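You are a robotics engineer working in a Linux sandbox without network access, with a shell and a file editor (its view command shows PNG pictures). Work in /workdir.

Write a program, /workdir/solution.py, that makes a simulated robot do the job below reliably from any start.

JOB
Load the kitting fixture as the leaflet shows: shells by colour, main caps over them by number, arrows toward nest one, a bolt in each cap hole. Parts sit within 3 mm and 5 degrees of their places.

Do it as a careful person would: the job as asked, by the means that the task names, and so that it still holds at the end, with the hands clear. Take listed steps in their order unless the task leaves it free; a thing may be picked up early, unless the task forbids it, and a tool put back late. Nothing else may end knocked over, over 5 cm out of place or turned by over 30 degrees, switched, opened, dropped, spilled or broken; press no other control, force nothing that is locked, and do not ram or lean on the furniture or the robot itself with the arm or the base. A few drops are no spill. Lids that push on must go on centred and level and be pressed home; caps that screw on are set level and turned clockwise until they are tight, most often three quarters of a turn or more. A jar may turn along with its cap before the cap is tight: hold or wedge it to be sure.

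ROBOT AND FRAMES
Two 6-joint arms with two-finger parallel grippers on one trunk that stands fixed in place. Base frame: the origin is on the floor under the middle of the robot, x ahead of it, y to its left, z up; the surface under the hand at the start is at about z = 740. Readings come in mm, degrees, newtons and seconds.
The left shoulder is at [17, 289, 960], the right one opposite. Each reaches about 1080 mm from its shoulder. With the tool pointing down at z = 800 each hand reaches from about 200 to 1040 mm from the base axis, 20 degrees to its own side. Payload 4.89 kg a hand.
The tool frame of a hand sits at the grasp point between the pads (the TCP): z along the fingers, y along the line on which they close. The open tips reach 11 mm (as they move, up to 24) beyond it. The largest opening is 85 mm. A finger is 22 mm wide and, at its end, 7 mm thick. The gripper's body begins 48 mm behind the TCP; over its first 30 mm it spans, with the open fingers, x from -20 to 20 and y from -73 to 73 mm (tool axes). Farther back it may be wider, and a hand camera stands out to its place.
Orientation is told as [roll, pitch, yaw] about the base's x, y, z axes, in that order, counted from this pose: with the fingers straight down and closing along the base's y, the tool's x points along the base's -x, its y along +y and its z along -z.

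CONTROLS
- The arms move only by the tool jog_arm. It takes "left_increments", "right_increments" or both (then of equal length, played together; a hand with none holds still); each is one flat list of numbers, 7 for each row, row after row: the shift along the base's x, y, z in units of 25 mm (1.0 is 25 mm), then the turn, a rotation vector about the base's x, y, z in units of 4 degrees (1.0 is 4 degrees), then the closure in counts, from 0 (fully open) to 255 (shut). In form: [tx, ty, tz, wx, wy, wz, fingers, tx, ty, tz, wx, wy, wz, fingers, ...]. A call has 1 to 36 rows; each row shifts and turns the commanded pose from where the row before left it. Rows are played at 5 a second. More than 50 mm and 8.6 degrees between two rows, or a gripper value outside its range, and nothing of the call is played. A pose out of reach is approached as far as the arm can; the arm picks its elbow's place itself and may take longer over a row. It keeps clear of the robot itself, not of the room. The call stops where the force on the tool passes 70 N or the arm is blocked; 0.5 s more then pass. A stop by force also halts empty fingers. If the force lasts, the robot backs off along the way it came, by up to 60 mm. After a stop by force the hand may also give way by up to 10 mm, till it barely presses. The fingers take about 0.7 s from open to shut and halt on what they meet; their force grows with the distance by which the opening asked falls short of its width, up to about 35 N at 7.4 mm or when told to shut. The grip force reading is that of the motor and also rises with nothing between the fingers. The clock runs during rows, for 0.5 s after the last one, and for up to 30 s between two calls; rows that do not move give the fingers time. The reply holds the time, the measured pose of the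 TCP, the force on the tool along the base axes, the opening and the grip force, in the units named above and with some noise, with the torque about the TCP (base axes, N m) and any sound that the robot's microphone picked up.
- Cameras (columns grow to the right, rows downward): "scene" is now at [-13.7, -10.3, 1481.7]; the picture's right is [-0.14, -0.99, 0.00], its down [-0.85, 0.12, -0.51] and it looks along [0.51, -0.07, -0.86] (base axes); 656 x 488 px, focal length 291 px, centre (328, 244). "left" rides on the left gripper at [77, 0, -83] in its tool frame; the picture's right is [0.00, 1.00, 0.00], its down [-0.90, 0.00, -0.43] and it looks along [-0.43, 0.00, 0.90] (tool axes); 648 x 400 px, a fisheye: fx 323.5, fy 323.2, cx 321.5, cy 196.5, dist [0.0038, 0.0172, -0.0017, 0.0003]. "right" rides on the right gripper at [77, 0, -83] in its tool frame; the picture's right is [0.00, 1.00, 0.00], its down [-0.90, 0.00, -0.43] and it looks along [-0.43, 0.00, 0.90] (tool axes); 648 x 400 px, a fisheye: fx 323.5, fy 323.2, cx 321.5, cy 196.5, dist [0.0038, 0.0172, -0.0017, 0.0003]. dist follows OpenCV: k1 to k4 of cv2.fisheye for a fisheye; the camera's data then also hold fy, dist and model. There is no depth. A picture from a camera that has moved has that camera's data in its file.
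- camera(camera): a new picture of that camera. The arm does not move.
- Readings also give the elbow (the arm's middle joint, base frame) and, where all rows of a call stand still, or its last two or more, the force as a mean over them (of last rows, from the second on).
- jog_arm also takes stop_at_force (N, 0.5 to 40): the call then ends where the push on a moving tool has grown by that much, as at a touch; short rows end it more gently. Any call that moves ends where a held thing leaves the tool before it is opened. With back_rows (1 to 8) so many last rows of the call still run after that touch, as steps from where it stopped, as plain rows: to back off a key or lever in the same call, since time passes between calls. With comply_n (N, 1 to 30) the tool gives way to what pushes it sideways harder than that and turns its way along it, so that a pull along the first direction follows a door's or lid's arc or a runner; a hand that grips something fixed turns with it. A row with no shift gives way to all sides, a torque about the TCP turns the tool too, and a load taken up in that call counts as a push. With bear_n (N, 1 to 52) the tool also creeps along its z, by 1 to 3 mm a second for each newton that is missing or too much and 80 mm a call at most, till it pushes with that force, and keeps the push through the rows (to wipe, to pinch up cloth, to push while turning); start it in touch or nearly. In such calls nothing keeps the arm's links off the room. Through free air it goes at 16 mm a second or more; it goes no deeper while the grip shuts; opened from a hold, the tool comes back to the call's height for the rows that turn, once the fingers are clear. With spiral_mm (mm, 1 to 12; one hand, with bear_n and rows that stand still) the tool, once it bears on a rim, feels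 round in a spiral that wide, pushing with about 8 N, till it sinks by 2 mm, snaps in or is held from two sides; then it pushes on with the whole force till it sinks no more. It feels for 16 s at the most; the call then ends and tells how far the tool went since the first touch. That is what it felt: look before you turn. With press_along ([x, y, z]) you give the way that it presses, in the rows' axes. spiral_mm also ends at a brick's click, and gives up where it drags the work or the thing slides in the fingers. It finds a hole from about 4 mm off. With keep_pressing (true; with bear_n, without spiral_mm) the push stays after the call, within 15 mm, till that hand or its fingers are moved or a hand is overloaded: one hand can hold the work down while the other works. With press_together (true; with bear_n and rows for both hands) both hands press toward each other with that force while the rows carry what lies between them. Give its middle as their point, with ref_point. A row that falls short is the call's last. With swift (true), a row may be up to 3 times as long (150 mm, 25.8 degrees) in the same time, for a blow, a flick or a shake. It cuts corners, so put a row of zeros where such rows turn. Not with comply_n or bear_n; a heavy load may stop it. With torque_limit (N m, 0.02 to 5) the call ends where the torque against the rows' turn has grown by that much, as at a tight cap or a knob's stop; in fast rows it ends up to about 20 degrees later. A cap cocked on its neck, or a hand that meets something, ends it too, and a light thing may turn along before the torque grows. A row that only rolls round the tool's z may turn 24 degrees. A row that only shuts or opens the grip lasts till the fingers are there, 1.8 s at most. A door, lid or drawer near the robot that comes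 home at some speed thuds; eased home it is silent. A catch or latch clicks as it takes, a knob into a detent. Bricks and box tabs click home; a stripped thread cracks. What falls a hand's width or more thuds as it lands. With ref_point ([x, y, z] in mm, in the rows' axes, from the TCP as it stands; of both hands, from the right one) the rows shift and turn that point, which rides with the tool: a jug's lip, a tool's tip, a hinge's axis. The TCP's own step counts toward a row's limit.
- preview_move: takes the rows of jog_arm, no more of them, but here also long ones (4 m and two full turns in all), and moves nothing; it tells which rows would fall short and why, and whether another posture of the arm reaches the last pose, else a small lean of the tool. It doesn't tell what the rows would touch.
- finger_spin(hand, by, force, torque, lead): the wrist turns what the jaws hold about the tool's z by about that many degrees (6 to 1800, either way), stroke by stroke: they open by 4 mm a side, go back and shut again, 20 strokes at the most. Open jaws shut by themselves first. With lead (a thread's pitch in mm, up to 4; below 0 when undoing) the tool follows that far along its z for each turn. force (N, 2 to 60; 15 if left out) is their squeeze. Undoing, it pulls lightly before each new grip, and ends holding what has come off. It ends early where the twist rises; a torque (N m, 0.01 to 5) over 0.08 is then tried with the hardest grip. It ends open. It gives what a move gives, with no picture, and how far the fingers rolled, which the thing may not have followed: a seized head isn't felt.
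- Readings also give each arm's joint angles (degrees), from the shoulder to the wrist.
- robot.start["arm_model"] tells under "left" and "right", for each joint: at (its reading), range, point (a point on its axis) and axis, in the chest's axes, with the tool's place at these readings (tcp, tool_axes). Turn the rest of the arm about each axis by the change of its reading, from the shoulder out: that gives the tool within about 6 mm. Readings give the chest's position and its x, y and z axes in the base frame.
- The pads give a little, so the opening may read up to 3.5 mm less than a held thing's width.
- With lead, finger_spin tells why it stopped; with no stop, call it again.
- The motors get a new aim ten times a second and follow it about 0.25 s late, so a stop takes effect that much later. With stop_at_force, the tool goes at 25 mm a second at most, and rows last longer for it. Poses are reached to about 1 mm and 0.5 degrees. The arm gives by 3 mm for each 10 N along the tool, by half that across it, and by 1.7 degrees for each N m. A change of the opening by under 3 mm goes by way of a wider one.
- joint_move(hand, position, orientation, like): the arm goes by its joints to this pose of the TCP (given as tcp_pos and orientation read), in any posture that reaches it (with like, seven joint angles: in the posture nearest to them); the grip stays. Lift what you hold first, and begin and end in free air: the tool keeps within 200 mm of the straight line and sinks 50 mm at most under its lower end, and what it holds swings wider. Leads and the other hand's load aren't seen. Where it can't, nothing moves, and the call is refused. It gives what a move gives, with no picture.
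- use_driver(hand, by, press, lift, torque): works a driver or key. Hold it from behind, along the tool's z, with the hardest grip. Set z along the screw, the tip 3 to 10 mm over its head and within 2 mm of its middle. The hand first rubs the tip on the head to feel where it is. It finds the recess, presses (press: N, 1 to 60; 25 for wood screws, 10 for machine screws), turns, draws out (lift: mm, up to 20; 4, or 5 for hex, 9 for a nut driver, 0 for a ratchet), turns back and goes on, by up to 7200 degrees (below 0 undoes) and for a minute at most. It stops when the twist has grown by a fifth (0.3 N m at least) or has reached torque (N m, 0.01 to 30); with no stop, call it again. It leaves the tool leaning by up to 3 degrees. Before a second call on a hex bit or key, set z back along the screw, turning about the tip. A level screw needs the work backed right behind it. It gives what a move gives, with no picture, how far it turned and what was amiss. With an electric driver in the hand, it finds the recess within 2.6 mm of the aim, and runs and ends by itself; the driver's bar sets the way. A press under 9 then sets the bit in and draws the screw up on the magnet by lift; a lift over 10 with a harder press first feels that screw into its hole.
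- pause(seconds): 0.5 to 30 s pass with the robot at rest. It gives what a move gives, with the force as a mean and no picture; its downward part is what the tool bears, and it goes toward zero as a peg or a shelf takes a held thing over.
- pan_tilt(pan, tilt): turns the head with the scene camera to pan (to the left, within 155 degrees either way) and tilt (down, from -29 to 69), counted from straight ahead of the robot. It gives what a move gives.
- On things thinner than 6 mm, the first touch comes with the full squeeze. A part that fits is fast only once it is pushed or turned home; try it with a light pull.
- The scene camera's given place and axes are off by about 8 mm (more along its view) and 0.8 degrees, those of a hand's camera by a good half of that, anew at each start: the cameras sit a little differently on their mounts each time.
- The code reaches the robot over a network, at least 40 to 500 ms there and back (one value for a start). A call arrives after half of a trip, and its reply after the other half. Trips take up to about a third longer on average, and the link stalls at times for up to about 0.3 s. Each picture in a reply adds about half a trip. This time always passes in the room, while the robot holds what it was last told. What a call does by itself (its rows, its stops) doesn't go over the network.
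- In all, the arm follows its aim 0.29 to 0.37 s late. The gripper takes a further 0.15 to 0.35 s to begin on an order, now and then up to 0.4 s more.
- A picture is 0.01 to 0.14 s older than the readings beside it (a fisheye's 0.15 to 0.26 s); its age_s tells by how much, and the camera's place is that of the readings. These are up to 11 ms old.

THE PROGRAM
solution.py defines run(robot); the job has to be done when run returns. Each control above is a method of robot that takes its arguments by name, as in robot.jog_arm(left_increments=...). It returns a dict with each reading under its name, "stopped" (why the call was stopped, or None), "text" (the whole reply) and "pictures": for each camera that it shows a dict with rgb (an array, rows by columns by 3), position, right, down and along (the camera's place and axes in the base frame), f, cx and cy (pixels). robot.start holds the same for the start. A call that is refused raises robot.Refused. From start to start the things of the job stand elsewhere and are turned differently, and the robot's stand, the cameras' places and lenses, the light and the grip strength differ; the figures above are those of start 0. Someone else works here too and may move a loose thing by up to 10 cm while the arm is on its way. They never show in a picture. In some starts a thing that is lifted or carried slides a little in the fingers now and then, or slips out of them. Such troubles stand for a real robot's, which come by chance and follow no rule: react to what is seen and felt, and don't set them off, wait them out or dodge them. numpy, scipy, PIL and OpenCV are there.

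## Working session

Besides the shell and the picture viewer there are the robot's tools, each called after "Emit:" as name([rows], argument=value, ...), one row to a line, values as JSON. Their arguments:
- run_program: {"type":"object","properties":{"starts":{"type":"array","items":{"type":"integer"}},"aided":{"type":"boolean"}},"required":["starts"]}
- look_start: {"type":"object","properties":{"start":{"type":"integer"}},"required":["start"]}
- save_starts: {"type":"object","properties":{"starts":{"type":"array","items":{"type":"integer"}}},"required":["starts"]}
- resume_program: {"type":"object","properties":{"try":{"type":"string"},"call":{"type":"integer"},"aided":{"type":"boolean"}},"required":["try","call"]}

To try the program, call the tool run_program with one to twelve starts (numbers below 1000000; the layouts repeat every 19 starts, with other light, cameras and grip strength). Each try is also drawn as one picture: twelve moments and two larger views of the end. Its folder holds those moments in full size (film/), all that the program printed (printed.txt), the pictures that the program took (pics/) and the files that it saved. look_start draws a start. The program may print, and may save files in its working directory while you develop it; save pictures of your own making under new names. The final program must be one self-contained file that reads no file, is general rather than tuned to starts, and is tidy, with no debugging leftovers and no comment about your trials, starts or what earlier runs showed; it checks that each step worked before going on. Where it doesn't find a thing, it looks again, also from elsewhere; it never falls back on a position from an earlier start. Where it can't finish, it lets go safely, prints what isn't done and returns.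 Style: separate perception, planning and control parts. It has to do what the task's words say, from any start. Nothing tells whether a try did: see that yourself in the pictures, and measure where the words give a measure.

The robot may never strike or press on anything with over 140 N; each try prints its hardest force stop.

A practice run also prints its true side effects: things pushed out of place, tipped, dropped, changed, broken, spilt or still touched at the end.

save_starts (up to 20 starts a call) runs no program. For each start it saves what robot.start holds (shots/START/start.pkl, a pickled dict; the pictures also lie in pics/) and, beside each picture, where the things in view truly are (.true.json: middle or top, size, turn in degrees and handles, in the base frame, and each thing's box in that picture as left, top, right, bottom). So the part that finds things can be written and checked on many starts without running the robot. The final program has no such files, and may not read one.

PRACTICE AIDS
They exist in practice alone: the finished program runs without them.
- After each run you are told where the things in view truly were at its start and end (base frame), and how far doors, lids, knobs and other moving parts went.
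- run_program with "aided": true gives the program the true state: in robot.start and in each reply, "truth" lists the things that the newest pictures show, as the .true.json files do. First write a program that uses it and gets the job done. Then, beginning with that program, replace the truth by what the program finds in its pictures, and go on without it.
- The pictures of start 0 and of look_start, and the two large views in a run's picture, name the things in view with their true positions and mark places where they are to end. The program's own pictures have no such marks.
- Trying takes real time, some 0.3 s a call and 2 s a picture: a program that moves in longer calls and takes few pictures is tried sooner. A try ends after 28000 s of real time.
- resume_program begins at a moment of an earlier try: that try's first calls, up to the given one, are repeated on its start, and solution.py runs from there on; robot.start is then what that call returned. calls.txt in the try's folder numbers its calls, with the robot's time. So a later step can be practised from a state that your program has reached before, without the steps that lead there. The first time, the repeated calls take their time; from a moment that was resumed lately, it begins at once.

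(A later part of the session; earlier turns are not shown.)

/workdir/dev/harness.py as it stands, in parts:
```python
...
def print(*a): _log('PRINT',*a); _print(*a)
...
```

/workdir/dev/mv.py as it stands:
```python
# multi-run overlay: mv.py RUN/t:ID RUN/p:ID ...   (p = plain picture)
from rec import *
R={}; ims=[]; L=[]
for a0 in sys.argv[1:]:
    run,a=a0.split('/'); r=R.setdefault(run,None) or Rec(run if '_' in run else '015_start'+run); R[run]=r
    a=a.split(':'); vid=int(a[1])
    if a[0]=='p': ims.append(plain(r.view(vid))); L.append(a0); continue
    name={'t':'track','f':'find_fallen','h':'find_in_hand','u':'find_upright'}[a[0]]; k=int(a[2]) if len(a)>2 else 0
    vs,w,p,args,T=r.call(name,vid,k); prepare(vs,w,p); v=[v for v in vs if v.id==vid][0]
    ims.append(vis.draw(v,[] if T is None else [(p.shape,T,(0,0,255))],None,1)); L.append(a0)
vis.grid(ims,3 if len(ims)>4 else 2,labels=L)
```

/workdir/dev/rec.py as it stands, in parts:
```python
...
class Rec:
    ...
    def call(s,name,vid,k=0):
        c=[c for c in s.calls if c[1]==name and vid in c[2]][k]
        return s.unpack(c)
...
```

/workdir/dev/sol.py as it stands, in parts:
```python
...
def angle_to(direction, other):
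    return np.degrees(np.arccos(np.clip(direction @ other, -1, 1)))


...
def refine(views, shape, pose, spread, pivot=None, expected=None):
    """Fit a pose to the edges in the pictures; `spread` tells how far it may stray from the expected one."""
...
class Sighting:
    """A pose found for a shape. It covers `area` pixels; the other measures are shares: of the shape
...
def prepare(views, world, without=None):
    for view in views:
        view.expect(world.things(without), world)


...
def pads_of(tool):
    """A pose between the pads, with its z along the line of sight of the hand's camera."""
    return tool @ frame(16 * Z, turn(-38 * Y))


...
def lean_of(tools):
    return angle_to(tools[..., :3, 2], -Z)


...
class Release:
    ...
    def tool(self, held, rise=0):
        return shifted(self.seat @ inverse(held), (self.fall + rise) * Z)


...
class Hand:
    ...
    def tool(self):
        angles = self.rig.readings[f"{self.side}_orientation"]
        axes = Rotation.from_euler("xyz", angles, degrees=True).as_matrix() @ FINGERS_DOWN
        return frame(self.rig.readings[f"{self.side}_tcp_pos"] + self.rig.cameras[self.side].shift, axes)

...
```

```bash
cd /workdir; sed -n 535,560p runs/016_start20/log.txt | cut -c1-230; for s in 20 21 23 24 25 26; do grep -h "check_bolt\|has slid" runs/016_start$s/log.txt | awk '{print $2,$3}' | sort | uniq -c | tr '\n' ';'; echo; done
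```

```text
2479.6    track bolt [258] [494.3 187.2 774.1   0.2  -1.7  -3.3] s0.94 a0.41 e0.75 n3438 d [ 1.   1.8  0.1  0.2 -1.7 -3.2] TRUE d=[2.  0.1 0.8] yaw=-17.0 tilt=0 0.1s
2479.6 transfer bolt call 1094 ('right', '[ 420.2 -373.3  842.7    0.   -60. ]', 18, 38) 2.0s
2489.2    track bolt [259] [ 419.1 -372.9  748.1    0.4    0.7    4.6] s0.88 a0.47 e0.71 n2490 d [-0.5  0.2  0.1  0.4  0.7  4.6] TRUE d=[-0.3 -0.1  0.8] yaw=12.0 tilt=0 0.1s
2493.7    settle [-0.5  0.5  0.4]
2496.3    feel [-1.2 -0.2 -0.7] F [0.1, 0.6, -0.2]
2496.3    track bolt [260] [ 420.  -373.   748.1    0.2    0.2   -5.4] s0.93 a0.54 e0.65 n5699 d [ 0.5 -0.   0.  -0.2 -0.5 -5.4] TRUE d=[ 0.2 -0.2  0.9] yaw=12.0 tilt=0 0.1s
2499.8    close 18 20.8 misreading [0. 0. 0. 0. 0. 0.] 21.3 call 1102
2499.8    release [-42.8  93.8  34.    0.    0.   60. ] tool [492.3  93.5 867.9   0.5  -0. ] fall 0.0 n 66 0.2s
2506.1    find_in_hand bolt [261] [406.8 -28.8 753.8   0.4  -0.8  53. ] s0.93 a0.55 e0.72 n6008 slide [ 0.2 -0.1  0.  -0.7 -0.6 -1.5] TRUE d=[ 0.4 -0.4  0.5] yaw=64.0 tilt=1 0.5s
2506.1    release [-42.8  93.8  34.    0.    0.   60. ] tool [492.5  93.6 868.    1.4  -1.6] fall 0.0 n 23 0.2s
2511.6    find_in_hand bolt [262] [493.7  93.4 837.8  -0.2  -0.   59.1] s0.94 a0.27 e0.66 n6017 slide [-0.2 -0.1 -0.1 -0.   0.2  0.8] TRUE d=[ 0.6 -0.5  0.5] yaw=71.0 tilt=0 0.6s
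2511.6    track cap 2 [262] [535.6  93.2 774.1  -0.2   0.1  -0.1] s0.95 a0.19 e0.81 n4720 d [-0.  -0.1 -0.   0.1  0.   0. ] TRUE d=[ 0.6 -0.7  0.5] yaw=-90.0 tilt=0 0.1s
2518.3    settle [-0.4 -0.1 -0. ]
2522.0    feel [ 0.3 -0.8  1.1] F [1.1, 0.0, 3.9]
2522.0    find_in_hand bolt [263] [518.2 100.  797.2 -11.2 -25.1  69.5] s0.96 a0.35 e0.42 n6985 slide [ 15.   -1.  -13.4  -3.  -25.6 -10.2] TRUE d=[ 5.3  3.  19.3] yaw=72.0 tilt=0 0.8s
2522.0 PRINT bolt: it has slid in the fingers
2532.2    feel [ 0.5 -0.9 24.9] F [0.2, 0.2, 0.1]
2534.7    LOST bolt in note_drop [360.7 281.7 805. ]
2559.3    find_fallen bolt [264, 265, 266] [355.2 276.4 740.3  -0.1  -0.1 -78.2] s0.88 a0.54 e0.83 n3332  TRUE d=[ 1.1 -0.5  1.1] yaw=72.0 tilt=0 2.4s
2588.0    find_fallen bolt [266, 265, 267, 268, 269] [355.  276.8 740.2   0.   -0.1 -17.5] s0.91 a0.58 e0.80 n11628  TRUE d=[ 0.9 -0.2  1. ] yaw=72.0 tilt=0 3.7s
2588.0 transfer bolt call 1141 ('right', '[354.8 276.8 834.9   0.1  30. ]', 18, 38) 2.3s
2601.0    track bolt [270] [355.4 276.7 740.2   0.1  -0.3   2.3] s0.94 a0.62 e0.81 n2615 d [ 0.2 -0.1 -0.   0.1 -0.2  2.3] TRUE d=[ 1.1 -0.3  0.9] yaw=72.0 tilt=0 0.1s
2603.9    settle [-0.9  0.4 -0. ]
2606.6    feel [ 0.  -0.4  1.5] F [-0.6, 0.2, -0.6]
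2606.6    track bolt [271] [355.5 277.  740.2   0.1  -0.4   1.7] s0.95 a0.63 e0.79 n5915 d [ 0.1  0.2 -0.   0.1 -0.   1.7] TRUE d=[ 1.2 -0.1  0.9] yaw=72.0 tilt=0 0.1s
2609.9    close 18 20.8 misreading [0. 0. 0. 0. 0. 0.] 21.9 call 1148
      8 PRINT bolt:;     11 check_bolt True;
      3 PRINT bolt:;      3 check_bolt False;     18 check_bolt True;
     46 PRINT bolt:;      2 check_bolt False;     24 check_bolt True;
     10 PRINT bolt:;      3 check_bolt False;     15 check_bolt True;
      6 PRINT bolt:;      3 PRINT green;      1 check_bolt False;     22 check_bolt True;
      6 PRINT bolt:;     11 check_bolt True;
```

```bash
cd /workdir; export OMP_NUM_THREADS=1 OPENBLAS_NUM_THREADS=1; python dev/mv.py 016_start20/h:262 016_start20/h:263 016_start20/h:274 016_start20/h:296 016_start20/h:350 016_start20/h:349
```

```text
(no output)
```

View /workdir/v/a.png

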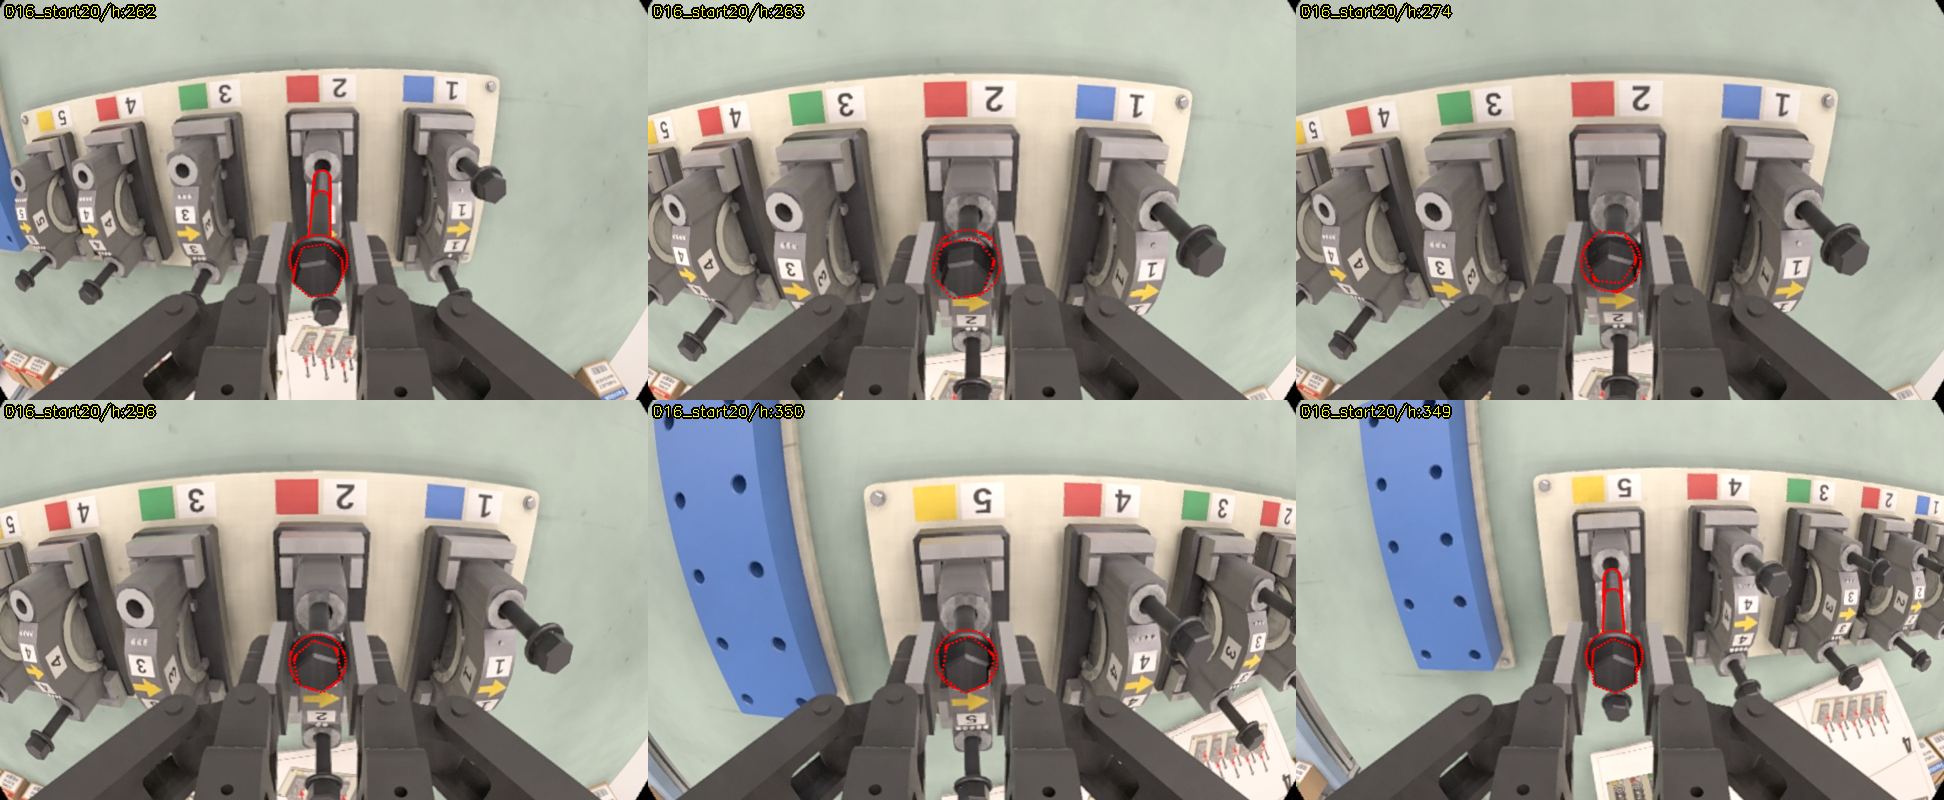

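```bash
cd /workdir; export OMP_NUM_THREADS=1 OPENBLAS_NUM_THREADS=1; cat dev/h10.py | head -50; cat > dev/h11.py <<'EOF'
from rec import *
for run in sys.argv[1:]:
    r=Rec(run); L=open(f'runs/{run}/log.txt').read().split('\n'); n=0
    for i,l in enumerate(L):
        if 'has slid' in l and 'find_in_hand' in L[i-1]:
            vid=int(L[i-1].split('[')[1].split(']')[0]); vs,w,p,(tool,held),T=r.call('find_in_hand',vid); v=vs[0]
            prepare([v],w,p); pads=pads_of(tool)
            st=Sighting([v],p.shape,refine([v],p.shape,tool@held,p.kind.play*(1,1,0,1,1,1),pads)); sl=Sighting([v],p.shape,T)
            print(run[-7:],vid,'after feel' if 'feel' in L[i-2] else 'carry','lean %.0f'%lean_of(tool),'steady s%.2f a%.2f e%.2f n%d'%(st.suits,st.adds,st.traced,st.area),'| slid s%.2f a%.2f e%.2f n%d'%(sl.suits,sl.adds,sl.traced,sl.area),'tilt %.0f'%angle_to(T[:3,2],(tool@held)[:3,2]),L[i-1].split('TRUE')[-1][:44] if 'TRUE' in L[i-1] else '',flush=True)
            n+=1
            if n>13: break
EOF
python dev/h11.py 016_start20 016_start21 016_start24 016_start25 > /tmp/a1.txt & python dev/h11.py 016_start23 016_start26 > /tmp/a2.txt; wait; cat /tmp/a1.txt /tmp/a2.txt
```

```text
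# chained in-hand benchmark: episodes start from the recorded hold at the pick. h10.py part/of kind which
from rec import *
import time
a,b=map(int,sys.argv[1].split('/')); kind=sys.argv[2]; which=sys.argv[3]
cases=[c for c in pickle.load(open('dev/inhand.pkl','rb')) if c['kind']==kind]
from collections import defaultdict
eps=[]
for c in cases:
    p=eps[-1][-1] if eps else None
    if p and p['run']==c['run'] and p['part']==c['part'] and c['view']-p['view']<=1: eps[-1].append(c)
    else: eps.append([c])
runs=sorted({c['run'] for c in cases})[a::b]; r=None; G=defaultdict(list); n=0
if len(sys.argv)>5: exec(open(sys.argv[5]).read())
for ep in eps:
    c=ep[0]; ax=c['held'][:3,2]; typ='std' if ax[2]<-.95 else 'side' if ax[0]<-.4 and ax[2]<-.55 else 'end' if ax[0]>.4 else 'cross' if abs(ax[1])>.7 else 'flat'
    if c['run'] not in runs or typ not in which: continue
    moved=max(apart(c['held'],inverse(e['tool'])@e['est'])[0] for e in ep)
    n+=1
    if typ=='std' and moved<4 and n%int(sys.argv[4]): continue
    if r is None or r.name!=c['run']: r=Rec(c['run'])
    held=c['held']; out=[]
    for e in ep[:4]:
        vs,w,p,args,T=r.unpack(r.calls[e['i']]); s=find_in_hand(vs[0],w,p,args[0],held); held=inverse(args[0])@s.pose; t=e['truth']
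        err=lambda T:np.r_[apply(T,p.shape.middle)-t['centre'],angle_to(T[:3,2],Z)-t['tilt']]
        out.append((err(s.pose),err(T),s.traced)); G[typ].append(np.r_[err(T),err(s.pose),s.traced])
    if max(np.linalg.norm(o[0][:3]) for o in out)>2 or min(o[2] for o in out)<.5 or moved>4:
        print(c['run'],c['view'],typ,'w%.0f'%vs[0].gap,'grip',apply(c['held'],82*Z).round(0),'->',apply(held,82*Z).round(0),' | '.join('%s e%.2f'%(o[0].round(1).tolist(),o[2]) for o in out),flush=True)
for typ,E in G.items():
    E=np.array(E); print(typ,len(E),'mean abs old',np.mean(abs(E[:,:4]),0).round(1),'new',np.mean(abs(E[:,4:8]),0).round(1),'bad',(np.linalg.norm(E[:,:3],axis=1)>2.2).sum(),'->',(np.linalg.norm(E[:,4:7],axis=1)>2.2).sum(),'traced',np.percentile(E[:,8],(0,5,20,50)))
start20 263 after feel lean 1 steady s0.96 a0.38 e0.48 n5216 | slid s0.96 a0.35 e0.42 n6985 tilt 26  d=[ 5.3  3.  19.3] yaw=72.0 tilt=0 0.8s
start20 274 after feel lean 1 steady s0.93 a0.33 e0.53 n5162 | slid s0.97 a0.39 e0.49 n5341 tilt 49 
start20 285 after feel lean 1 steady s0.94 a0.31 e0.52 n5340 | slid s0.96 a0.30 e0.43 n7813 tilt 19  d=[-0.7 -0.2 19. ] yaw=10.0 tilt=0 0.6s
start20 296 after feel lean 1 steady s0.94 a0.32 e0.51 n5215 | slid s0.97 a0.44 e0.51 n4503 tilt 24  d=[17.9 -0.4  4.1] yaw=-19.0 tilt=0 0.6s
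start20 307 after feel lean 1 steady s0.95 a0.35 e0.48 n5234 | slid s0.96 a0.39 e0.47 n6036 tilt 26  d=[10.2 -2.6 14.2] yaw=-50.0 tilt=1 0.5s
start20 350 after feel lean 2 steady s0.96 a0.38 e0.59 n5126 | slid s0.98 a0.45 e0.48 n5374 tilt 25 
start20 361 after feel lean 0 steady s0.94 a0.35 e0.55 n5263 | slid s0.96 a0.43 e0.45 n5793 tilt 28 
start20 372 after feel lean 0 steady s0.95 a0.39 e0.60 n5260 | slid s0.96 a0.41 e0.53 n5985 tilt 26 
start21 199 after feel lean 2 steady s0.97 a0.53 e0.67 n4325 | slid s0.96 a0.55 e0.59 n4858 tilt 30  d=[11.9  2.5 14.7] yaw=-30.0 tilt=0 0.9s
start21 272 after feel lean 2 steady s0.94 a0.35 e0.57 n4429 | slid s0.96 a0.43 e0.51 n4994 tilt 23  d=[ 9.3 -0.4 11.4] yaw=53.0 tilt=0 0.8s
start21 298 after feel lean 2 steady s0.97 a0.46 e0.66 n4786 | slid s0.98 a0.53 e0.60 n4828 tilt 14  d=[8.3 0.4 4.2] yaw=-69.0 tilt=1 0.6s
start24 146 after feel lean 3 steady s0.96 a0.45 e0.56 n3746 | slid s0.99 a0.57 e0.61 n3368 tilt 21  d=[15.3 -5.7  2.3] yaw=-69.0 tilt=0 0.9s
start24 177 after feel lean 2 steady s0.97 a0.53 e0.64 n4709 | slid s0.95 a0.53 e0.58 n5338 tilt 30  d=[12.   2.1 14.9] yaw=-50.0 tilt=0 0.6s
start24 186 carry lean 37 steady s1.00 a0.07 e0.45 n5808 | slid s0.99 a0.35 e0.19 n12683 tilt 56 
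start24 195 carry lean 25 steady s0.99 a0.23 e0.58 n5602 | slid s0.96 a0.43 e0.12 n8314 tilt 61 
start24 204 carry lean 21 steady s0.99 a0.26 e0.64 n5605 | slid s0.97 a0.45 e0.34 n5749 tilt 50  d=[-14.2  -4.3  -9.4] yaw=-137.0 tilt=26 1.
start24 386 after feel lean 1 steady s0.97 a0.42 e0.57 n4766 | slid s0.97 a0.43 e0.50 n5575 tilt 25  d=[ 9.   2.7 14.3] yaw=89.0 tilt=1 0.6s
start24 397 after feel lean 1 steady s0.96 a0.42 e0.56 n4766 | slid s0.98 a0.48 e0.50 n5307 tilt 28  d=[11.   0.  14.1] yaw=60.0 tilt=0 0.8s
start24 408 after feel lean 1 steady s0.87 a0.22 e0.35 n5707 | slid s0.97 a0.49 e0.47 n5188 tilt 27  d=[10.2 -0.7 13.4] yaw=33.0 tilt=1 0.8s
start24 419 after feel lean 0 steady s0.97 a0.45 e0.59 n4738 | slid s0.98 a0.51 e0.54 n4952 tilt 22  d=[10.3 -0.7 10.1] yaw=0.0 tilt=0 0.7s
start24 436 after feel lean 1 steady s0.97 a0.42 e0.59 n4758 | slid s0.99 a0.50 e0.50 n4885 tilt 23 
start25 315 carry lean 1 steady s0.77 a0.28 e0.25 n5511 | slid s0.98 a0.62 e0.62 n5300 tilt 13  d=[-0.7  0.3  0.4] yaw=-38.0 tilt=13 0.6s
start25 365 after feel lean 0 steady s0.96 a0.40 e0.48 n4807 | slid s0.97 a0.44 e0.46 n5395 tilt 23  d=[ 8.1  0.1 10.9] yaw=-12.0 tilt=1 0.8s
start25 376 after feel lean 0 steady s0.97 a0.44 e0.50 n4851 | slid s0.99 a0.49 e0.47 n5541 tilt 26  d=[ 9.  -0.9 13.4] yaw=-39.0 tilt=1 0.6s
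start25 387 after feel lean 1 steady s0.97 a0.42 e0.52 n4742 | slid s0.97 a0.42 e0.52 n4742 tilt 5  d=[2.4 0.3 0.5] yaw=-68.0 tilt=0 0.7s
start25 519 after feel lean 1 steady s0.97 a0.45 e0.57 n4680 | slid s0.97 a0.45 e0.57 n4680 tilt 4  d=[ 2.5  0.6 -0.1] yaw=59.0 tilt=0 0.9s
start25 629 after feel lean 1 steady s0.95 a0.44 e0.65 n5188 | slid s0.97 a0.53 e0.59 n5108 tilt 12  d=[5.9 1.2 2.6] yaw=38.0 tilt=1 0.9s
start25 692 after feel lean 4 steady s0.96 a0.52 e0.61 n5252 | slid s0.97 a0.59 e0.58 n5205 tilt 9  d=[4.3 1.6 2.3] yaw=-21.0 tilt=0 0.9s
start25 715 after feel lean 2 steady s0.95 a0.45 e0.65 n5231 | slid s0.97 a0.56 e0.60 n5146 tilt 14  d=[8.  1.7 3.5] yaw=19.0 tilt=2 0.8s
start25 880 after feel lean 1 steady s0.96 a0.42 e0.52 n4730 | slid s0.98 a0.49 e0.45 n5323 tilt 27 
start23 178 after feel lean 1 steady s0.97 a0.55 e0.60 n4655 | slid s0.97 a0.59 e0.56 n4980 tilt 22  d=[ 9.5 -1.1 10.1] yaw=-59.0 tilt=1 0.9s
start23 189 after feel lean 1 steady s0.97 a0.55 e0.66 n4171 | slid s0.99 a0.62 e0.58 n4362 tilt 22  d=[10.7  0.6  7.7] yaw=-58.0 tilt=1 0.5s
start23 214 after feel lean 46 steady s1.00 a-0.00 e0.40 n2817 | slid s1.00 a-0.00 e0.40 n2817 tilt 14  d=[ 1.1 -0.3  2.1] yaw=138.0 tilt=1 1.0s
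start23 231 after feel lean 4 steady s0.94 a0.37 e0.60 n3999 | slid s1.00 a0.58 e0.60 n3283 tilt 19  d=[14.4  4.3  0.8] yaw=-29.0 tilt=0 0.6s
start23 242 after feel lean 0 steady s0.95 a0.52 e0.60 n4731 | slid s0.96 a0.59 e0.56 n4985 tilt 25  d=[11.4  0.3 10.1] yaw=-59.0 tilt=0 0.7s
start23 253 after feel lean 0 steady s0.94 a0.49 e0.62 n4714 | slid s0.95 a0.55 e0.59 n5126 tilt 34  d=[13.8 -4.4 15.2] yaw=-89.0 tilt=0 0.8s
start23 264 after feel lean 1 steady s0.95 a0.53 e0.55 n4660 | slid s0.98 a0.58 e0.56 n4992 tilt 22  d=[ 8.6 -1.2 10.5] yaw=-125.0 tilt=0 0.7s
start23 279 after feel lean 0 steady s0.94 a0.49 e0.64 n4781 | slid s0.95 a0.55 e0.55 n5020 tilt 32  d=[14.4 -2.2 14.5] yaw=-161.0 tilt=0 0.5s
start23 290 after feel lean 1 steady s0.95 a0.52 e0.59 n4726 | slid s0.97 a0.59 e0.60 n5168 tilt 30  d=[12.7 -1.5 13.2] yaw=171.0 tilt=1 0.5s
start23 305 after feel lean 1 steady s0.95 a0.51 e0.63 n4645 | slid s0.96 a0.57 e0.54 n5054 tilt 28  d=[12.4 -0.6 12.7] yaw=139.0 tilt=0 0.6s
start23 324 after feel lean 1 steady s0.95 a0.52 e0.60 n4619 | slid s0.98 a0.58 e0.58 n4937 tilt 24  d=[10.1 -2.2  9.8] yaw=-60.0 tilt=0 0.5s
start23 335 after feel lean 1 steady s0.96 a0.54 e0.58 n4745 | slid s0.97 a0.59 e0.58 n5117 tilt 24  d=[11.1 -1.2 10. ] yaw=-60.0 tilt=0 0.7s
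start23 346 after feel lean 1 steady s0.96 a0.55 e0.56 n4668 | slid s0.97 a0.60 e0.58 n5079 tilt 24  d=[10.8 -1.4 10.5] yaw=-60.0 tilt=0 0.7s
start23 357 after feel lean 0 steady s0.95 a0.53 e0.63 n4528 | slid s0.98 a0.60 e0.55 n4819 tilt 24  d=[11.7 -0.8 10.1] yaw=-58.0 tilt=0 0.6s
start26 237 after feel lean 2 steady s0.98 a0.54 e0.56 n3962 | slid s0.98 a0.57 e0.49 n4234 tilt 36  d=[13.7  9.5 14.4] yaw=-29.0 tilt=2 0.8s
start26 248 after feel lean 1 steady s0.94 a0.47 e0.62 n4205 | slid s0.94 a0.52 e0.50 n4663 tilt 27  d=[ 9.8  2.8 12.3] yaw=-71.0 tilt=2 0.7s
start26 265 after feel lean 1 steady s0.92 a0.45 e0.65 n4008 | slid s0.94 a0.49 e0.53 n4483 tilt 35  d=[11.6  8.5 17. ] yaw=-22.0 tilt=1 0.6s
start26 446 after feel lean 1 steady s0.95 a0.46 e0.59 n4501 | slid s0.97 a0.54 e0.55 n4490 tilt 13  d=[7.1 1.6 5.1] yaw=-10.0 tilt=0 0.7s
start26 474 after feel lean 0 steady s0.96 a0.44 e0.58 n3940 | slid s0.98 a0.51 e0.53 n4023 tilt 26  d=[12.1 -1.  12.8] yaw=19.0 tilt=0 0.8s
start26 485 after feel lean 1 steady s0.97 a0.42 e0.57 n3972 | slid s0.97 a0.46 e0.52 n4454 tilt 26  d=[10.7 -1.8 13.2] yaw=-16.0 tilt=0 0.9s
```

```bash
cd /workdir; grep -n "no place\|has moved\|no longer\|passed its" runs/016_start2{1,4,5,6}/log.txt | cut -c1-120; echo; awk '/red shell: it has moved/{print NR}' runs/016_start21/log.txt
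```

```text
runs/016_start21/log.txt:64: 297.4 PRINT red shell: it has moved
runs/016_start21/log.txt:75: 324.3 PRINT red shell: no place to put it down can be reached
runs/016_start21/log.txt:111: 565.4    !call 277 jog_arm stopped in row 2 (left hand): the force on the tool passed its 
runs/016_start21/log.txt:130: 611.6 PRINT red shell: no place to put it down can be reached
runs/016_start21/log.txt:187: 859.1 PRINT red shell: no place to put it down can be reached
runs/016_start21/log.txt:215:1024.4 PRINT red shell: it is no longer between the fingers
runs/016_start21/log.txt:331:1402.9 PRINT cap 1: it has moved
runs/016_start21/log.txt:338:1413.2 PRINT cap 1: it has moved
runs/016_start21/log.txt:345:1423.5 PRINT cap 1: it has moved
runs/016_start21/log.txt:352:1433.8 PRINT cap 1: it has moved
runs/016_start24/log.txt:167: 695.1 PRINT cap 4: it has moved
runs/016_start25/log.txt:362:2016.2 PRINT yellow shell: no place to put it down can be reached
runs/016_start25/log.txt:451:2398.4 PRINT cap 1: it has moved
runs/016_start25/log.txt:1389:6373.4 PRINT cap 3: it is no longer between the fingers
runs/016_start26/log.txt:31: 184.8 PRINT blue shell: it is no longer between the fingers
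runs/016_start26/log.txt:73: 395.0    !call 189 jog_arm stopped in row 3 (right hand): the force on the tool passed its 
runs/016_start26/log.txt:74: 396.9 PRINT red shell: the right arm stopped: stopped in row 3 (right hand): the force on t
runs/016_start26/log.txt:175:1011.6 PRINT green shell: it is no longer between the fingers
runs/016_start26/log.txt:192:1147.1 PRINT green shell: it is no longer between the fingers
runs/016_start26/log.txt:599:3044.6 PRINT red shell: no place to put it down can be reached

64
```

```bash
cd /workdir; sed -n 52,135p runs/016_start21/log.txt | cut -c1-215 | grep -v "settle"
```

```text
 241.4    find_fallen red shell [34, 35, 36] [359.8  13.5 765.8 103.2 132.3 -14.5] s0.90 a0.52 e0.73 n2733  TRUE d=[-0.5 -1.9  0. ] yaw=14.0 tilt=169 3.0s
 270.5    find_fallen red shell [35, 36, 37, 38, 39] [359.6  13.8 766.9 104.8 135.6  -8.9] s0.91 a0.52 e0.75 n9405  TRUE d=[-0.7 -0.5  0.9] yaw=14.0 tilt=169 4.0s
 270.5    track green shell [35, 36, 37, 38, 39] [360.   77.8 740.    0.   -0.   93.9] s0.96 a0.62 e0.85 n22873 d [-0.1  1.8  0.   0.   0.   0.7] TRUE d=[-0.  -0.2  0.3] yaw=-176.0 tilt=0 0.5s
 270.5    preview: right hand would fall short: row 6 (row 6: the arm would meet the robot's body; short by 16.0 mm and 0.0 degrees; no clear posture reaches the last pose from here; it does with the tool turned by 
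 270.5    preview: right hand would fall short: row 6 (row 6: the arm would meet the robot's body; short by 16.0 mm and 0.0 degrees; no clear posture reaches the last pose from here; it does with the tool turned by 
 270.5    preview: right hand would fall short: row 6 (row 6: the arm would meet the robot's body; short by 16.0 mm and 0.0 degrees; no clear posture reaches the last pose from here; it does with the tool turned by 
 270.5    preview: right hand would fall short: row 6 (row 6: the arm would meet the robot's body; short by 16.0 mm and 0.0 degrees; no clear posture reaches the last pose from here; it does with the tool turned by 
 285.6 transfer red shell call 148 ('left', '[352.7 -16.6 769.8  50.5  -8.2]', 5, 15) 4.4s
 292.5    track red shell [40] [361.5  10.3 767.3  94.5 144.6  -7.1] s0.95 a0.45 e0.51 n2787 d [ 2.  -3.1  0.3  1.5  1.1  9. ] TRUE d=[ 1.3 -3.5  1.2] yaw=14.0 tilt=169 0.1s
 297.4    feel [-0.  -0.2  1.4] F [-0.1, 0.6, -0.6]
 297.4    track red shell [41] [362.5   5.  767.1 100.6 141.3  -7.8] s0.97 a0.26 e0.52 n3006 d [ 0.8 -5.3 -0.2  0.2  0.5 -4.7] TRUE d=[ 2.  -5.8  1. ] yaw=14.0 tilt=169 0.1s
 297.4 PRINT red shell: it has moved
 299.9 transfer red shell call 158 ('left', '[353.9   2.8 772.1  45.1  27.1]', 52, 72) 2.9s
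 306.3    track red shell [42] [361.5  15.9 767.6 105.6 138.2 -11.6] s0.96 a0.46 e0.76 n3305 d [-1.6 10.5  0.5 -1.6  1.8 -4. ] TRUE d=[ 1.4 -0.3  1.6] yaw=14.0 tilt=169 0.1s
 310.9    feel [-0.3  1.2 -2.3] F [-0.3, -0.7, 2.1]
 310.9    track red shell [43] [359.4  15.5 767.5 106.2 137.5 -10.3] s0.96 a0.24 e0.67 n3804 d [-1.9 -0.3 -0.2  0.5 -0.8 -0.5] TRUE d=[-0.4 -0.6  1.4] yaw=14.0 tilt=169 0.1s
 313.8    close 52 53.1 misreading [ 0.2 -1.3 -1.8  4.7 -0.2  0.3] 27.7 call 165
 313.8    release [-177.4   42.9    9.5  -29.6 -110.4  110.4] tool [309.2  -4.8 763.2  45.9  60. ] fall 7.0 n 42 1.9s
 317.3    find_in_hand red shell [44] [357.6  15.7 793.6 109.2 138.1 -16. ] s0.99 a0.11 e0.70 n3455 slide [-0.1 -0.3 -0.   0.9  0.1  1.2] TRUE d=[-3.3 -0.7  3.6] yaw=16.0 tilt=170 0.5s
 317.3    release [-177.4   42.9    9.5  -29.6 -110.4  110.4] tool [308.9  -4.7 764.1  45.8  61.7] fall 7.8 n 42 2.1s
 324.3    find_in_hand red shell [45] [308.   -4.6 787.6 -23.6 -89.1 126.8] s0.91 a0.22 e0.51 n3071 slide [  9.7   0.5 -10.9   0.1  15.2   0. ] TRUE d=[ 0.9  2.5 23.1] yaw=87.0 tilt=92 0.5s
 324.3 PRINT red shell: no place to put it down can be reached
 330.6    feel [ 2.5  1.4 26.6] F [-1.1, -0.4, 1.1]
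 333.2    LOST red shell in note_drop [301.1 -19.4 776.2]
 356.0    find_fallen red shell [46, 47, 48] [309.3  -5.6 748.9  83.2 -28.3 -19.5] s0.71 a0.32 e0.65 n2199  TRUE d=[ 0.5 -0.9  0.5] yaw=78.0 tilt=90 3.0s
 384.8    find_fallen red shell [48, 47, 49, 50, 51] [307.6  -5.4 750.1  87.7 -21.7 -21.1] s0.83 a0.42 e0.74 n8637  TRUE d=[-0.5 -1.1  1.2] yaw=78.0 tilt=90 2.6s
 384.8    track green shell [48, 47, 49, 50, 51] [361.3  80.3 740.    0.   -0.   94.4] s0.96 a0.62 e0.84 n17831 d [ 1.3  2.5  0.   0.  -0.   0.5] TRUE d=[ 0.3 -0.7  0.3] yaw=-176.0 tilt=0 0.3s
 384.8    track yellow shell [48, 47, 49, 50, 51] [ 323.5 -139.9  740.    -0.    -0.    99. ] s0.96 a0.60 e0.88 n12734 d [ 0.1  0.1  0.   0.  -0.   0.2] TRUE d=[ 0.5 -0.9  0.3] yaw=9.0 tilt=0 0.5s
 384.8 transfer red shell call 199 ('left', '[302.6 -14.9 766.2  45.   62.6]', 52, 72) 2.5s
 395.5    track red shell [52] [308.6  -3.3 749.5  88.  -22.  -22. ] s0.95 a0.65 e0.84 n11114 d [ 0.9  2.1  0.  -0.  -0.  -0.7] TRUE d=[0.3 1.  0.5] yaw=78.0 tilt=90 0.1s
 400.9    feel [-0.4  1.2 -0.2] F [0.1, 0.2, 0.6]
 400.9    track red shell [53] [308.9  -2.2 749.5  87.9 -23.  -23. ] s0.98 a0.68 e0.71 n20001 d [ 0.1  1.3  0.  -0.   0.  -1.3] TRUE d=[0.4 2.3 0.5] yaw=78.0 tilt=90 0.1s
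 403.8    close 52 53.3 misreading [0.3 1.  3.2 0.1 1.1 0. ] 27.9 call 207
 403.8    release [-184.    41.4    0.    -0.    -0.   -90. ] tool [317.5  -9.  763.4  44.9  -0. ] fall 12.3 n 48 1.9s
 407.2    find_in_hand red shell [54] [306.3  -5.6 773.8  88.  -21.2 -21.1] s0.98 a0.65 e0.83 n21289 slide [ 0.2  0.1  0.2 -0.1  0.2 -0.3] TRUE d=[-0.7 -0.4  0.9] yaw=-122.0 tilt=90 0.3s
 407.2    release [-184.    41.4    0.    -0.    -0.   -90. ] tool [317.7  -9.1 763.5  44.7  -0.4] fall 12.4 n 48 1.3s
 413.5    find_in_hand red shell [55] [302.1  -9.9 781.8   1.    1.2 -90.3] s0.99 a0.66 e0.92 n21345 slide [ 1.  -0.7  0.8 -0.3  0.2 -0.2] TRUE d=[-0.9 -0.2  2.1] yaw=180.0 tilt=2 0.3s
 421.3    feel [ 0.  -0.6  1. ] F [-1.5, -0.2, 6.4]
 425.7    LOST red shell in look [301.   -9.  753.2]
 425.7    LOST red shell in put_down [301.   -9.  753.2]
 445.6    find_fallen red shell [57, 58, 59] None   2.6s
 488.4    find_fallen red shell [60, 61, 62, 63] [292.4  -1.3 749.7  76.4  54.2  54.8] s0.76 a0.28 e0.77 n6944  TRUE d=[-0.2 -0.7  0.9] yaw=80.0 tilt=90 3.5s
 522.5    find_fallen red shell [62, 63, 64, 65, 66] [292.4  -1.2 749.5  76.6  54.1  55.1] s0.77 a0.29 e0.77 n10076  TRUE d=[-0.2 -0.6  0.7] yaw=80.0 tilt=90 3.3s
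 522.5    track green shell [62, 63, 64, 65, 66] [361.4  80.3 740.   -0.   -0.   94.5] s0.95 a0.57 e0.81 n20685 d [ 0.1  0.   0.   0.  -0.   0.2] TRUE d=[ 0.4 -0.7  0.3] yaw=-176.0 tilt=0 0.4s
 522.5 transfer red shell call 258 ('left', '[302.5  -4.8 766.2  45.  -19.5]', 52, 72) 2.1s
 534.6    track red shell [67] [291.9  -1.  749.5  76.9  55.7  55.7] s0.88 a0.44 e0.75 n885 d [-0.4  0.4  0.  -0.  -0.   1.4] TRUE d=[-0.5 -0.2  0.5] yaw=80.0 tilt=90 0.1s
 540.0    feel [-0.9  0.1 -0.1] F [0.0, -0.6, 0.5]
 540.0    track red shell [68] [294.8  -1.6 749.5  78.8  51.8  51.8] s0.92 a0.48 e0.31 n2199 d [ 2.5 -1.7  0.  -0.  -0.  -5.2] TRUE d=[ 2.  -1.8  0.5] yaw=80.0 tilt=90 0.1s
 542.7    close 52 53.1 misreading [-0.1 -0.7  1.  -7.7 -0.1 -0.3] 27.7 call 266
 542.7    release [186.  181.2   0.    0.    0.  -30. ] tool [ 679.3  145.4  763.3   45.1 -120. ] fall 13.4 n 73 2.0s
 550.7    find_in_hand red shell [69] [549.2 221.3 822.7   6.7  11.9 -22.9] s0.93 a-0.07 e0.66 n2080 slide [-0.1 -0.  -2.3 -0.1  6.5  0.1] TRUE d=[0.6 1.3 1.6] yaw=67.0 tilt=14 0.5s
 550.7    release [192.7 222.7   9.5  87.7 -23.5 -23.5] tool [ 673.4  165.2  764.4   38.4 -119.9] fall 0.0 n 32 1.8s
 559.0    find_in_hand red shell [70] [678.8 173.1 779.2  77.8 -20.8 -25.4] s0.91 a0.22 e0.43 n2577 slide [ 13.5   0.3 -11.7   0.2  -2.7   0. ] TRUE d=[ 1.2  1.8 20.5] yaw=62.0 tilt=84 0.5s
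 565.4    !call 277 jog_arm stopped in row 2 (left hand): the force on the tool passed its limit at 81 N (th None [] [673.1, 163.1, 762.7] F [-3.4, 0.1, 3.3] gap 53.1
 566.4    feel [ 1.2  0.  18. ] F [-3.4, 0.1, 3.3]
 566.4    release [186.  211.2   0.    0.    0.  150. ] tool [672.6 163.3 764.4  48.8  60.1] fall 13.6 n 64 2.0s
 570.1    find_in_hand red shell [71] [677.7 170.1 779.7  80.7 -21.9 -24.4] s0.78 a0.16 e0.50 n1903 slide [-13.2  -0.   11.3  -0.3  -0.4  -0.5] TRUE d=[ 0.1 -0.2 -0.7] yaw=59.0 tilt=84 0.4s
 570.1    release [192.7 222.7   9.5  87.7 -23.5 -23.5] tool [ 673.4  165.2  764.    41.6 -120.6] fall 0.0 n 2 2.1s
 574.7    find_in_hand red shell [72] [677.9 172.1 779.6  79.8 -21.4 -24.4] s0.78 a0.15 e0.51 n1923 slide [ 0.2  0.   0.2 -0.2 -0.1 -0.4] TRUE d=[ 0.3 -0.3 -0.6] yaw=55.0 tilt=83 0.5s
 582.9    feel [0.6 0.1 1.1] F [-0.1, 0.5, 3.1]
 586.9    track red shell [73] [677.7 171.9 749.5  87.4 -25.2 -25.2] s0.94 a0.59 e0.71 n895 d [-0.3 -0.3  0.  -0.  -0.  -2.2] TRUE d=[-0.3 -0.3  0.5] yaw=-106.0 tilt=90 0.1s
 586.9 transfer red shell call 293 ('left', '[ 672.   162.8  766.2   45.  -122.2]', 52, 72) 2.2s
 591.7    track red shell [74] [678.  172.2 749.5  87.3 -25.6 -25.6] s0.94 a0.57 e0.75 n906 d [ 0.2  0.4  0.  -0.   0.  -0.5] TRUE d=[-0.2  0.   0.5] yaw=-106.0 tilt=90 0.1s
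 597.1    feel [-0.2 -0.2 -0.6] F [0.3, 0.8, -0.5]
 597.1    track red shell [75] [677.9 172.6 749.5  87.4 -25.4 -25.4] s0.91 a0.50 e0.67 n2003 d [-0.   0.4  0.  -0.   0.   0.3] TRUE d=[-0.2  0.4  0.5] yaw=-106.0 tilt=90 0.1s
 600.0    close 52 53.2 misreading [ 0.3  0.9  0.8 -5.  -0.4  0.7] 27.4 call 301
 600.0    release [276.  211.2   0.    0.    0.   -0. ] tool [761.  177.1 763.3  45.1 -90. ] fall 12.0 n 41 1.8s
 603.3    find_in_hand red shell [76] [678.1 171.6 773.8  82.7 -25.6 -26.1] s0.82 a0.21 e0.44 n2098 slide [ 1.8  0.  -2.  -0.6  0.6 -0.2] TRUE d=[-0.2 -0.4  4.8] yaw=100.0 tilt=90 0.5s
 603.3    release [276.  211.2   0.    0.    0.   -0. ] tool [760.9 174.4 763.4  45.7 -90.3] fall 12.2 n 41 2.2s
 611.6    find_in_hand red shell [77] [761.7 182.  771.2  21.1  -0.5   0.1] s0.98 a-0.02 e0.42 n5729 slide [  1.3   0.5 -17.1   0.5  26.2   0.3] TRUE d=[ 0.6 17.2  7.5] yaw=90.0 tilt=1 0.4s
 611.6 PRINT red shell: no place to put it down can be reached
 618.5    feel [-0.1 -0.8 17.1] F [-0.5, 0.8, 1.1]
 620.9    LOST red shell in note_drop [761.8 161.3 770.3]
 648.1    find_fallen red shell [78, 79, 80] [ 762.3  140.3  740.9   -0.1    0.1 -159.3] s0.96 a0.65 e0.84 n6910  TRUE d=[ 0.3 -0.7  1.1] yaw=111.0 tilt=0 2.7s
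 676.8    find_fallen red shell [80, 78, 81, 82, 83] [ 762.3  140.7  740.4    0.2    0.8 -159.3] s0.96 a0.65 e0.85 n23810  TRUE d=[ 0.3 -0.4  0.6] yaw=111.0 tilt=0 3.4s
 676.8 transfer red shell call 336 ('left', '[762.3 140.6 776.4   0.   20.6]', 19, 39) 1.2s
```

```bash
cd /workdir; sed -n 322,360p runs/016_start21/log.txt | cut -c1-215 | grep -v "settle"; echo; sed -n 24,34p runs/016_start26/log.txt | cut -c1-215;  sed -n 60,76p runs/016_start26/log.txt | cut -c1-215
```

```text
1388.1    find_fallen cap 1 [166, 165, 168, 169, 170] [406.6 184.5 752.1 -87.5 -21.5  21.8] s0.94 a0.60 e0.64 n57944  TRUE d=[-0.  -0.4  0.4] yaw=116.0 tilt=90 4.1s
1388.1    read_cap [166, 165, 168, 169, 170]  [0.99, 0.69, 0.72, 0.6, 0.49]
1388.1    track blue shell [166, 165, 168, 169, 170] [484.6 135.8 774.9   0.7  -1.4  -0.1] s0.98 a0.60 e0.89 n17601 d [-0.7  0.   0.9  0.7 -1.4 -0.1] TRUE d=[-0.8 -0.3  1.2] yaw=-90.0 tilt=0 0.2s
1388.1 transfer cap 1 call 703 ('left', '[351.8 183.3 766.2  45.   27.7]', 49, 69) 1.2s
1398.7    track cap 1 [171] [408.6 185.6 752.  -88.1 -21.8  21.8] s0.97 a0.64 e0.66 n14365 d [ 1.9  1.  -0.   0.  -0.   0.1] TRUE d=[ 1.9  0.6 -0. ] yaw=116.0 tilt=90 0.1s
1398.7    read_cap [171]  [0.0, 0.0, 0.0, 0.0, 0.0]
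1402.9    feel [-0.   0.3 -0.4] F [-0.2, -0.8, 0.8]
1402.9    track cap 1 [172] [403.9 181.7 752.  -88.2 -21.3  21.3] s0.88 a0.49 e0.48 n14606 d [-4.4 -3.7  0.   0.  -0.  -0.6] TRUE d=[-2.5 -3.1  0. ] yaw=116.0 tilt=90 0.1s
1402.9 PRINT cap 1: it has moved
1405.2 transfer cap 1 call 713 ('left', '[349.1 181.  766.2  45.   27.1]', 49, 69) 1.3s
1409.0    track cap 1 [173] [408.9 185.8 752.  -88.1 -21.8  21.8] s0.97 a0.63 e0.67 n13633 d [ 4.7  4.   0.   0.  -0.   0.6] TRUE d=[2.2 0.8 0. ] yaw=116.0 tilt=90 0.1s
1409.0    read_cap [173]  [0.0, 0.0, 0.0, 0.0, 0.0]
1413.2    feel [0.5 0.7 2.1] F [-0.6, -0.2, 0.1]
1413.2    track cap 1 [174] [404.3 182.6 752.  -88.1 -21.9  21.9] s0.89 a0.49 e0.51 n15229 d [-4.8 -3.3 -0.   0.  -0.   0.2] TRUE d=[-2.5 -2.4 -0. ] yaw=116.0 tilt=90 0.1s
1413.2 PRINT cap 1: it has moved
1415.6 transfer cap 1 call 723 ('left', '[349.5 181.2 766.2  45.   27.9]', 49, 69) 1.3s
1419.2    track cap 1 [175] [409.  185.9 752.  -88.1 -21.7  21.7] s0.98 a0.63 e0.70 n13538 d [ 4.8  3.4 -0.  -0.   0.  -0.2] TRUE d=[ 2.3  0.9 -0. ] yaw=116.0 tilt=90 0.1s
1419.2    read_cap [175]  [0.0, 0.0, 0.0, 0.0, 0.0]
1423.5    feel [ 0.3  0.1 -0.6] F [0.8, 0.6, 0.2]
1423.5    track cap 1 [176] [403.9 182.4 752.  -88.1 -21.7  21.7] s0.87 a0.46 e0.53 n14934 d [-5.  -3.5 -0.  -0.   0.   0. ] TRUE d=[-2.8 -2.6 -0. ] yaw=116.0 tilt=90 0.1s
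1423.5 PRINT cap 1: it has moved
1425.9 transfer cap 1 call 733 ('left', '[349.1 181.1 766.2  45.   27.7]', 49, 69) 1.3s
1429.6    track cap 1 [177] [409.2 185.9 752.  -88.1 -21.8  21.8] s0.98 a0.63 e0.68 n13487 d [ 5.3  3.5  0.   0.  -0.   0.1] TRUE d=[2.5 0.9 0. ] yaw=116.0 tilt=90 0.1s
1429.6    read_cap [177]  [0.0, 0.0, 0.0, 0.0, 0.0]
1433.8    feel [ 0.2 -0.1  1.5] F [0.7, -0.6, 0.2]
1433.8    track cap 1 [178] [404.  182.5 752.  -88.  -21.9  21.9] s0.88 a0.48 e0.52 n15117 d [-5.3 -3.5 -0.   0.  -0.   0.2] TRUE d=[-2.8 -2.6 -0. ] yaw=116.0 tilt=90 0.1s
1433.8 PRINT cap 1: it has moved
1436.2 transfer cap 1 call 743 ('left', '[349.2 181.  766.2  45.   28. ]', 49, 69) 1.3s
1440.0    track cap 1 [179] [408.8 185.9 752.  -88.1 -21.8  21.8] s0.98 a0.63 e0.69 n13655 d [ 4.9  3.5  0.   0.  -0.  -0.2] TRUE d=[2.1 0.9 0. ] yaw=116.0 tilt=90 0.1s
1440.0    read_cap [179]  [0.0, 0.0, 0.0, 0.0, 0.0]
1444.2    feel [0.2 0.2 0.7] F [-0.3, 0.1, -0.7]
1444.2    track cap 1 [180] [407.5 185.4 752.  -88.1 -21.8  21.8] s0.87 a0.50 e0.52 n13777 d [-1.3 -0.5 -0.   0.  -0.   0. ] TRUE d=[ 0.8  0.4 -0. ] yaw=116.0 tilt=90 0.1s
1447.2    close 49 48.7 misreading [ 0.8 -0.1  0.2  0.9 -0.2  0.5] 26.9 call 750
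1447.2    release [-198.6  226.    55.9  -46.7   80.9   46.7] tool [311.4 189.2 843.3  45.  -30. ] fall 0.0 n 47 1.5s

 172.4    track cap None [25] [648.2 408.8 740.    0.    0.  110. ] s0.88 a0.58 e0.74 n21356 d [-0.1  0.1  0.  -0.   0.  -0.1] TRUE d=[ 0.2 -0.2  0.4] yaw=20.0 tilt=0 0.1s
 172.4    read_cap [25]  [0.74, 0.8, 0.98, 0.69, 0.7]
 172.4 transfer blue shell call 82 ('right', '[359.7 109.4 776.4   0.  -44.6]', 19, 39) 1.8s
 180.4    track blue shell [26] [359.5 109.4 740.   -0.    0.  134.9] s0.95 a0.61 e0.88 n7763 d [-0.1  0.   0.  -0.  -0.  -0.4] TRUE d=[ 0.5 -0.6  0.3] yaw=-135.0 tilt=0 0.1s
 182.7    settle [ 0.  -0.6  0.8]
 184.8    feel [-1.6 -0.1 -0.3] F [0.2, 0.8, 0.2]
 184.8    LOST blue shell in look [359.5 109.4 753.3]
 184.8 PRINT blue shell: it is no longer between the fingers
 208.7    find_fallen blue shell [28, 29, 30] [294.2 138.3 741.    1.3  -1.5 134. ] s0.96 a0.62 e0.86 n6848  TRUE d=[ 0.3 -0.1  1.3] yaw=-136.0 tilt=0 2.9s
 240.0    find_fallen blue shell [29, 28, 31, 32, 33] [294.2 138.1 740.8  -0.2  -0.5 133.9] s0.95 a0.62 e0.86 n23222  TRUE d=[0.1 0.  1.1] yaw=-136.0 tilt=0 4.6s
 240.0    track green shell [29, 28, 31, 32, 33] [368.6 178.3 740.   -0.   -0.  -24.7] s0.94 a0.58 e0.81 n18878 d [ 0.2  0.2  0.  -0.  -0.  -0.1] TRUE d=[0.6 0.3 0.3] yaw=65.0 tilt=0 0.4s
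 356.7    find_fallen red shell [42, 43, 44, 45, 46] [382.3  39.4 750.3  19.7 115.1 115.5] s0.80 a0.38 e0.75 n8734  TRUE d=[-0.  -0.3  1.4] yaw=85.0 tilt=90 3.6s
 356.7    track green shell [42, 43, 44, 45, 46] [368.6 178.3 740.   -0.    0.  -25.1] s0.97 a0.63 e0.84 n20395 d [-0.   0.1  0.  -0.   0.  -0.4] TRUE d=[0.6 0.3 0.3] yaw=65.0 tilt=0 0.4s
 356.7    track yellow shell [42, 43, 44, 45, 46] [306.2  25.5 740.    0.   -0.  -86.5] s0.96 a0.61 e0.89 n21337 d [-0.2 -0.   0.  -0.  -0.  -0. ]  0.4s
 356.7 transfer red shell call 171 ('right', '[386.1  49.4 766.2  45.   69.1]', 52, 62) 2.7s
 369.7    track red shell [47] [382.5  39.8 749.5  21.4 115.9 115.9] s0.91 a0.52 e0.73 n849 d [ 0.3  0.5  0.   0.  -0.  -0. ] TRUE d=[0.3 0.2 0.5] yaw=85.0 tilt=90 0.1s
 373.6    settle [-0.4  0.2  0.6]
 375.7    feel [-1.5 -0.2  1.8] F [0.6, 0.0, 0.5]
 375.7    track red shell [48] [384.7  39.3 749.5  23.3 114.6 114.6] s0.91 a0.52 e0.44 n1915 d [ 2.6 -0.8  0.   0.  -0.  -2.1] TRUE d=[ 2.8 -0.6  0.5] yaw=85.0 tilt=90 0.1s
 378.9    close 52 53.2 misreading [ 0.1  2.5 -0.6 -0.8 -0.1 -0.3] 24.6 call 179
 378.9    release [-174.5 -108.7    0.     0.     0.   120. ] tool [345.  -68.2 763.4  44.9  30. ] fall 13.5 n 43 1.4s
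 382.0    find_in_hand red shell [49] [382.6  40.3 782.   19.8 110.1 120.6] s0.85 a0.23 e0.40 n2156 slide [ 8.6 -0.1 -7.3  0.2 -4.4 -0.1] TRUE d=[ 0.3  0.7 14.2] yaw=-104.0 tilt=90 0.5s
 382.0    release [-187.8 -108.7    9.5   69.3   69.3   69.3] tool [357.6 -58.9 762.8  49.5  -0.1] fall 6.1 n 43 2.0s
 389.7    find_in_hand red shell [50] [345.2 -59.3 785.2  69.3  69.6  68.7] s0.90 a0.23 e0.46 n2349 slide [ 5.   0.3 -4.2  0.2  0.9  0.1] TRUE d=[ 1.5  0.7 21.1] yaw=-1.0 tilt=95 0.3s
 395.0    !call 189 jog_arm stopped in row 3 (right hand): the force on the tool passed its limit at 70 N (t None [] [359.3, -58.9, 761.9] F [1.7, 0.7, 3.9] gap 53.2
 396.9 PRINT red shell: the right arm stopped: stopped in row 3 (right hand): the force on the tool passed its limit at 70 N (the readings are from after the stop); the commanded pose is now the measured one
 400.8    feel [ 0.1 -0.1 14.5] F [-0.5, -0.2, 1.4]
 403.4    LOST red shell in note_drop [361.8 -58.  761.2]
```

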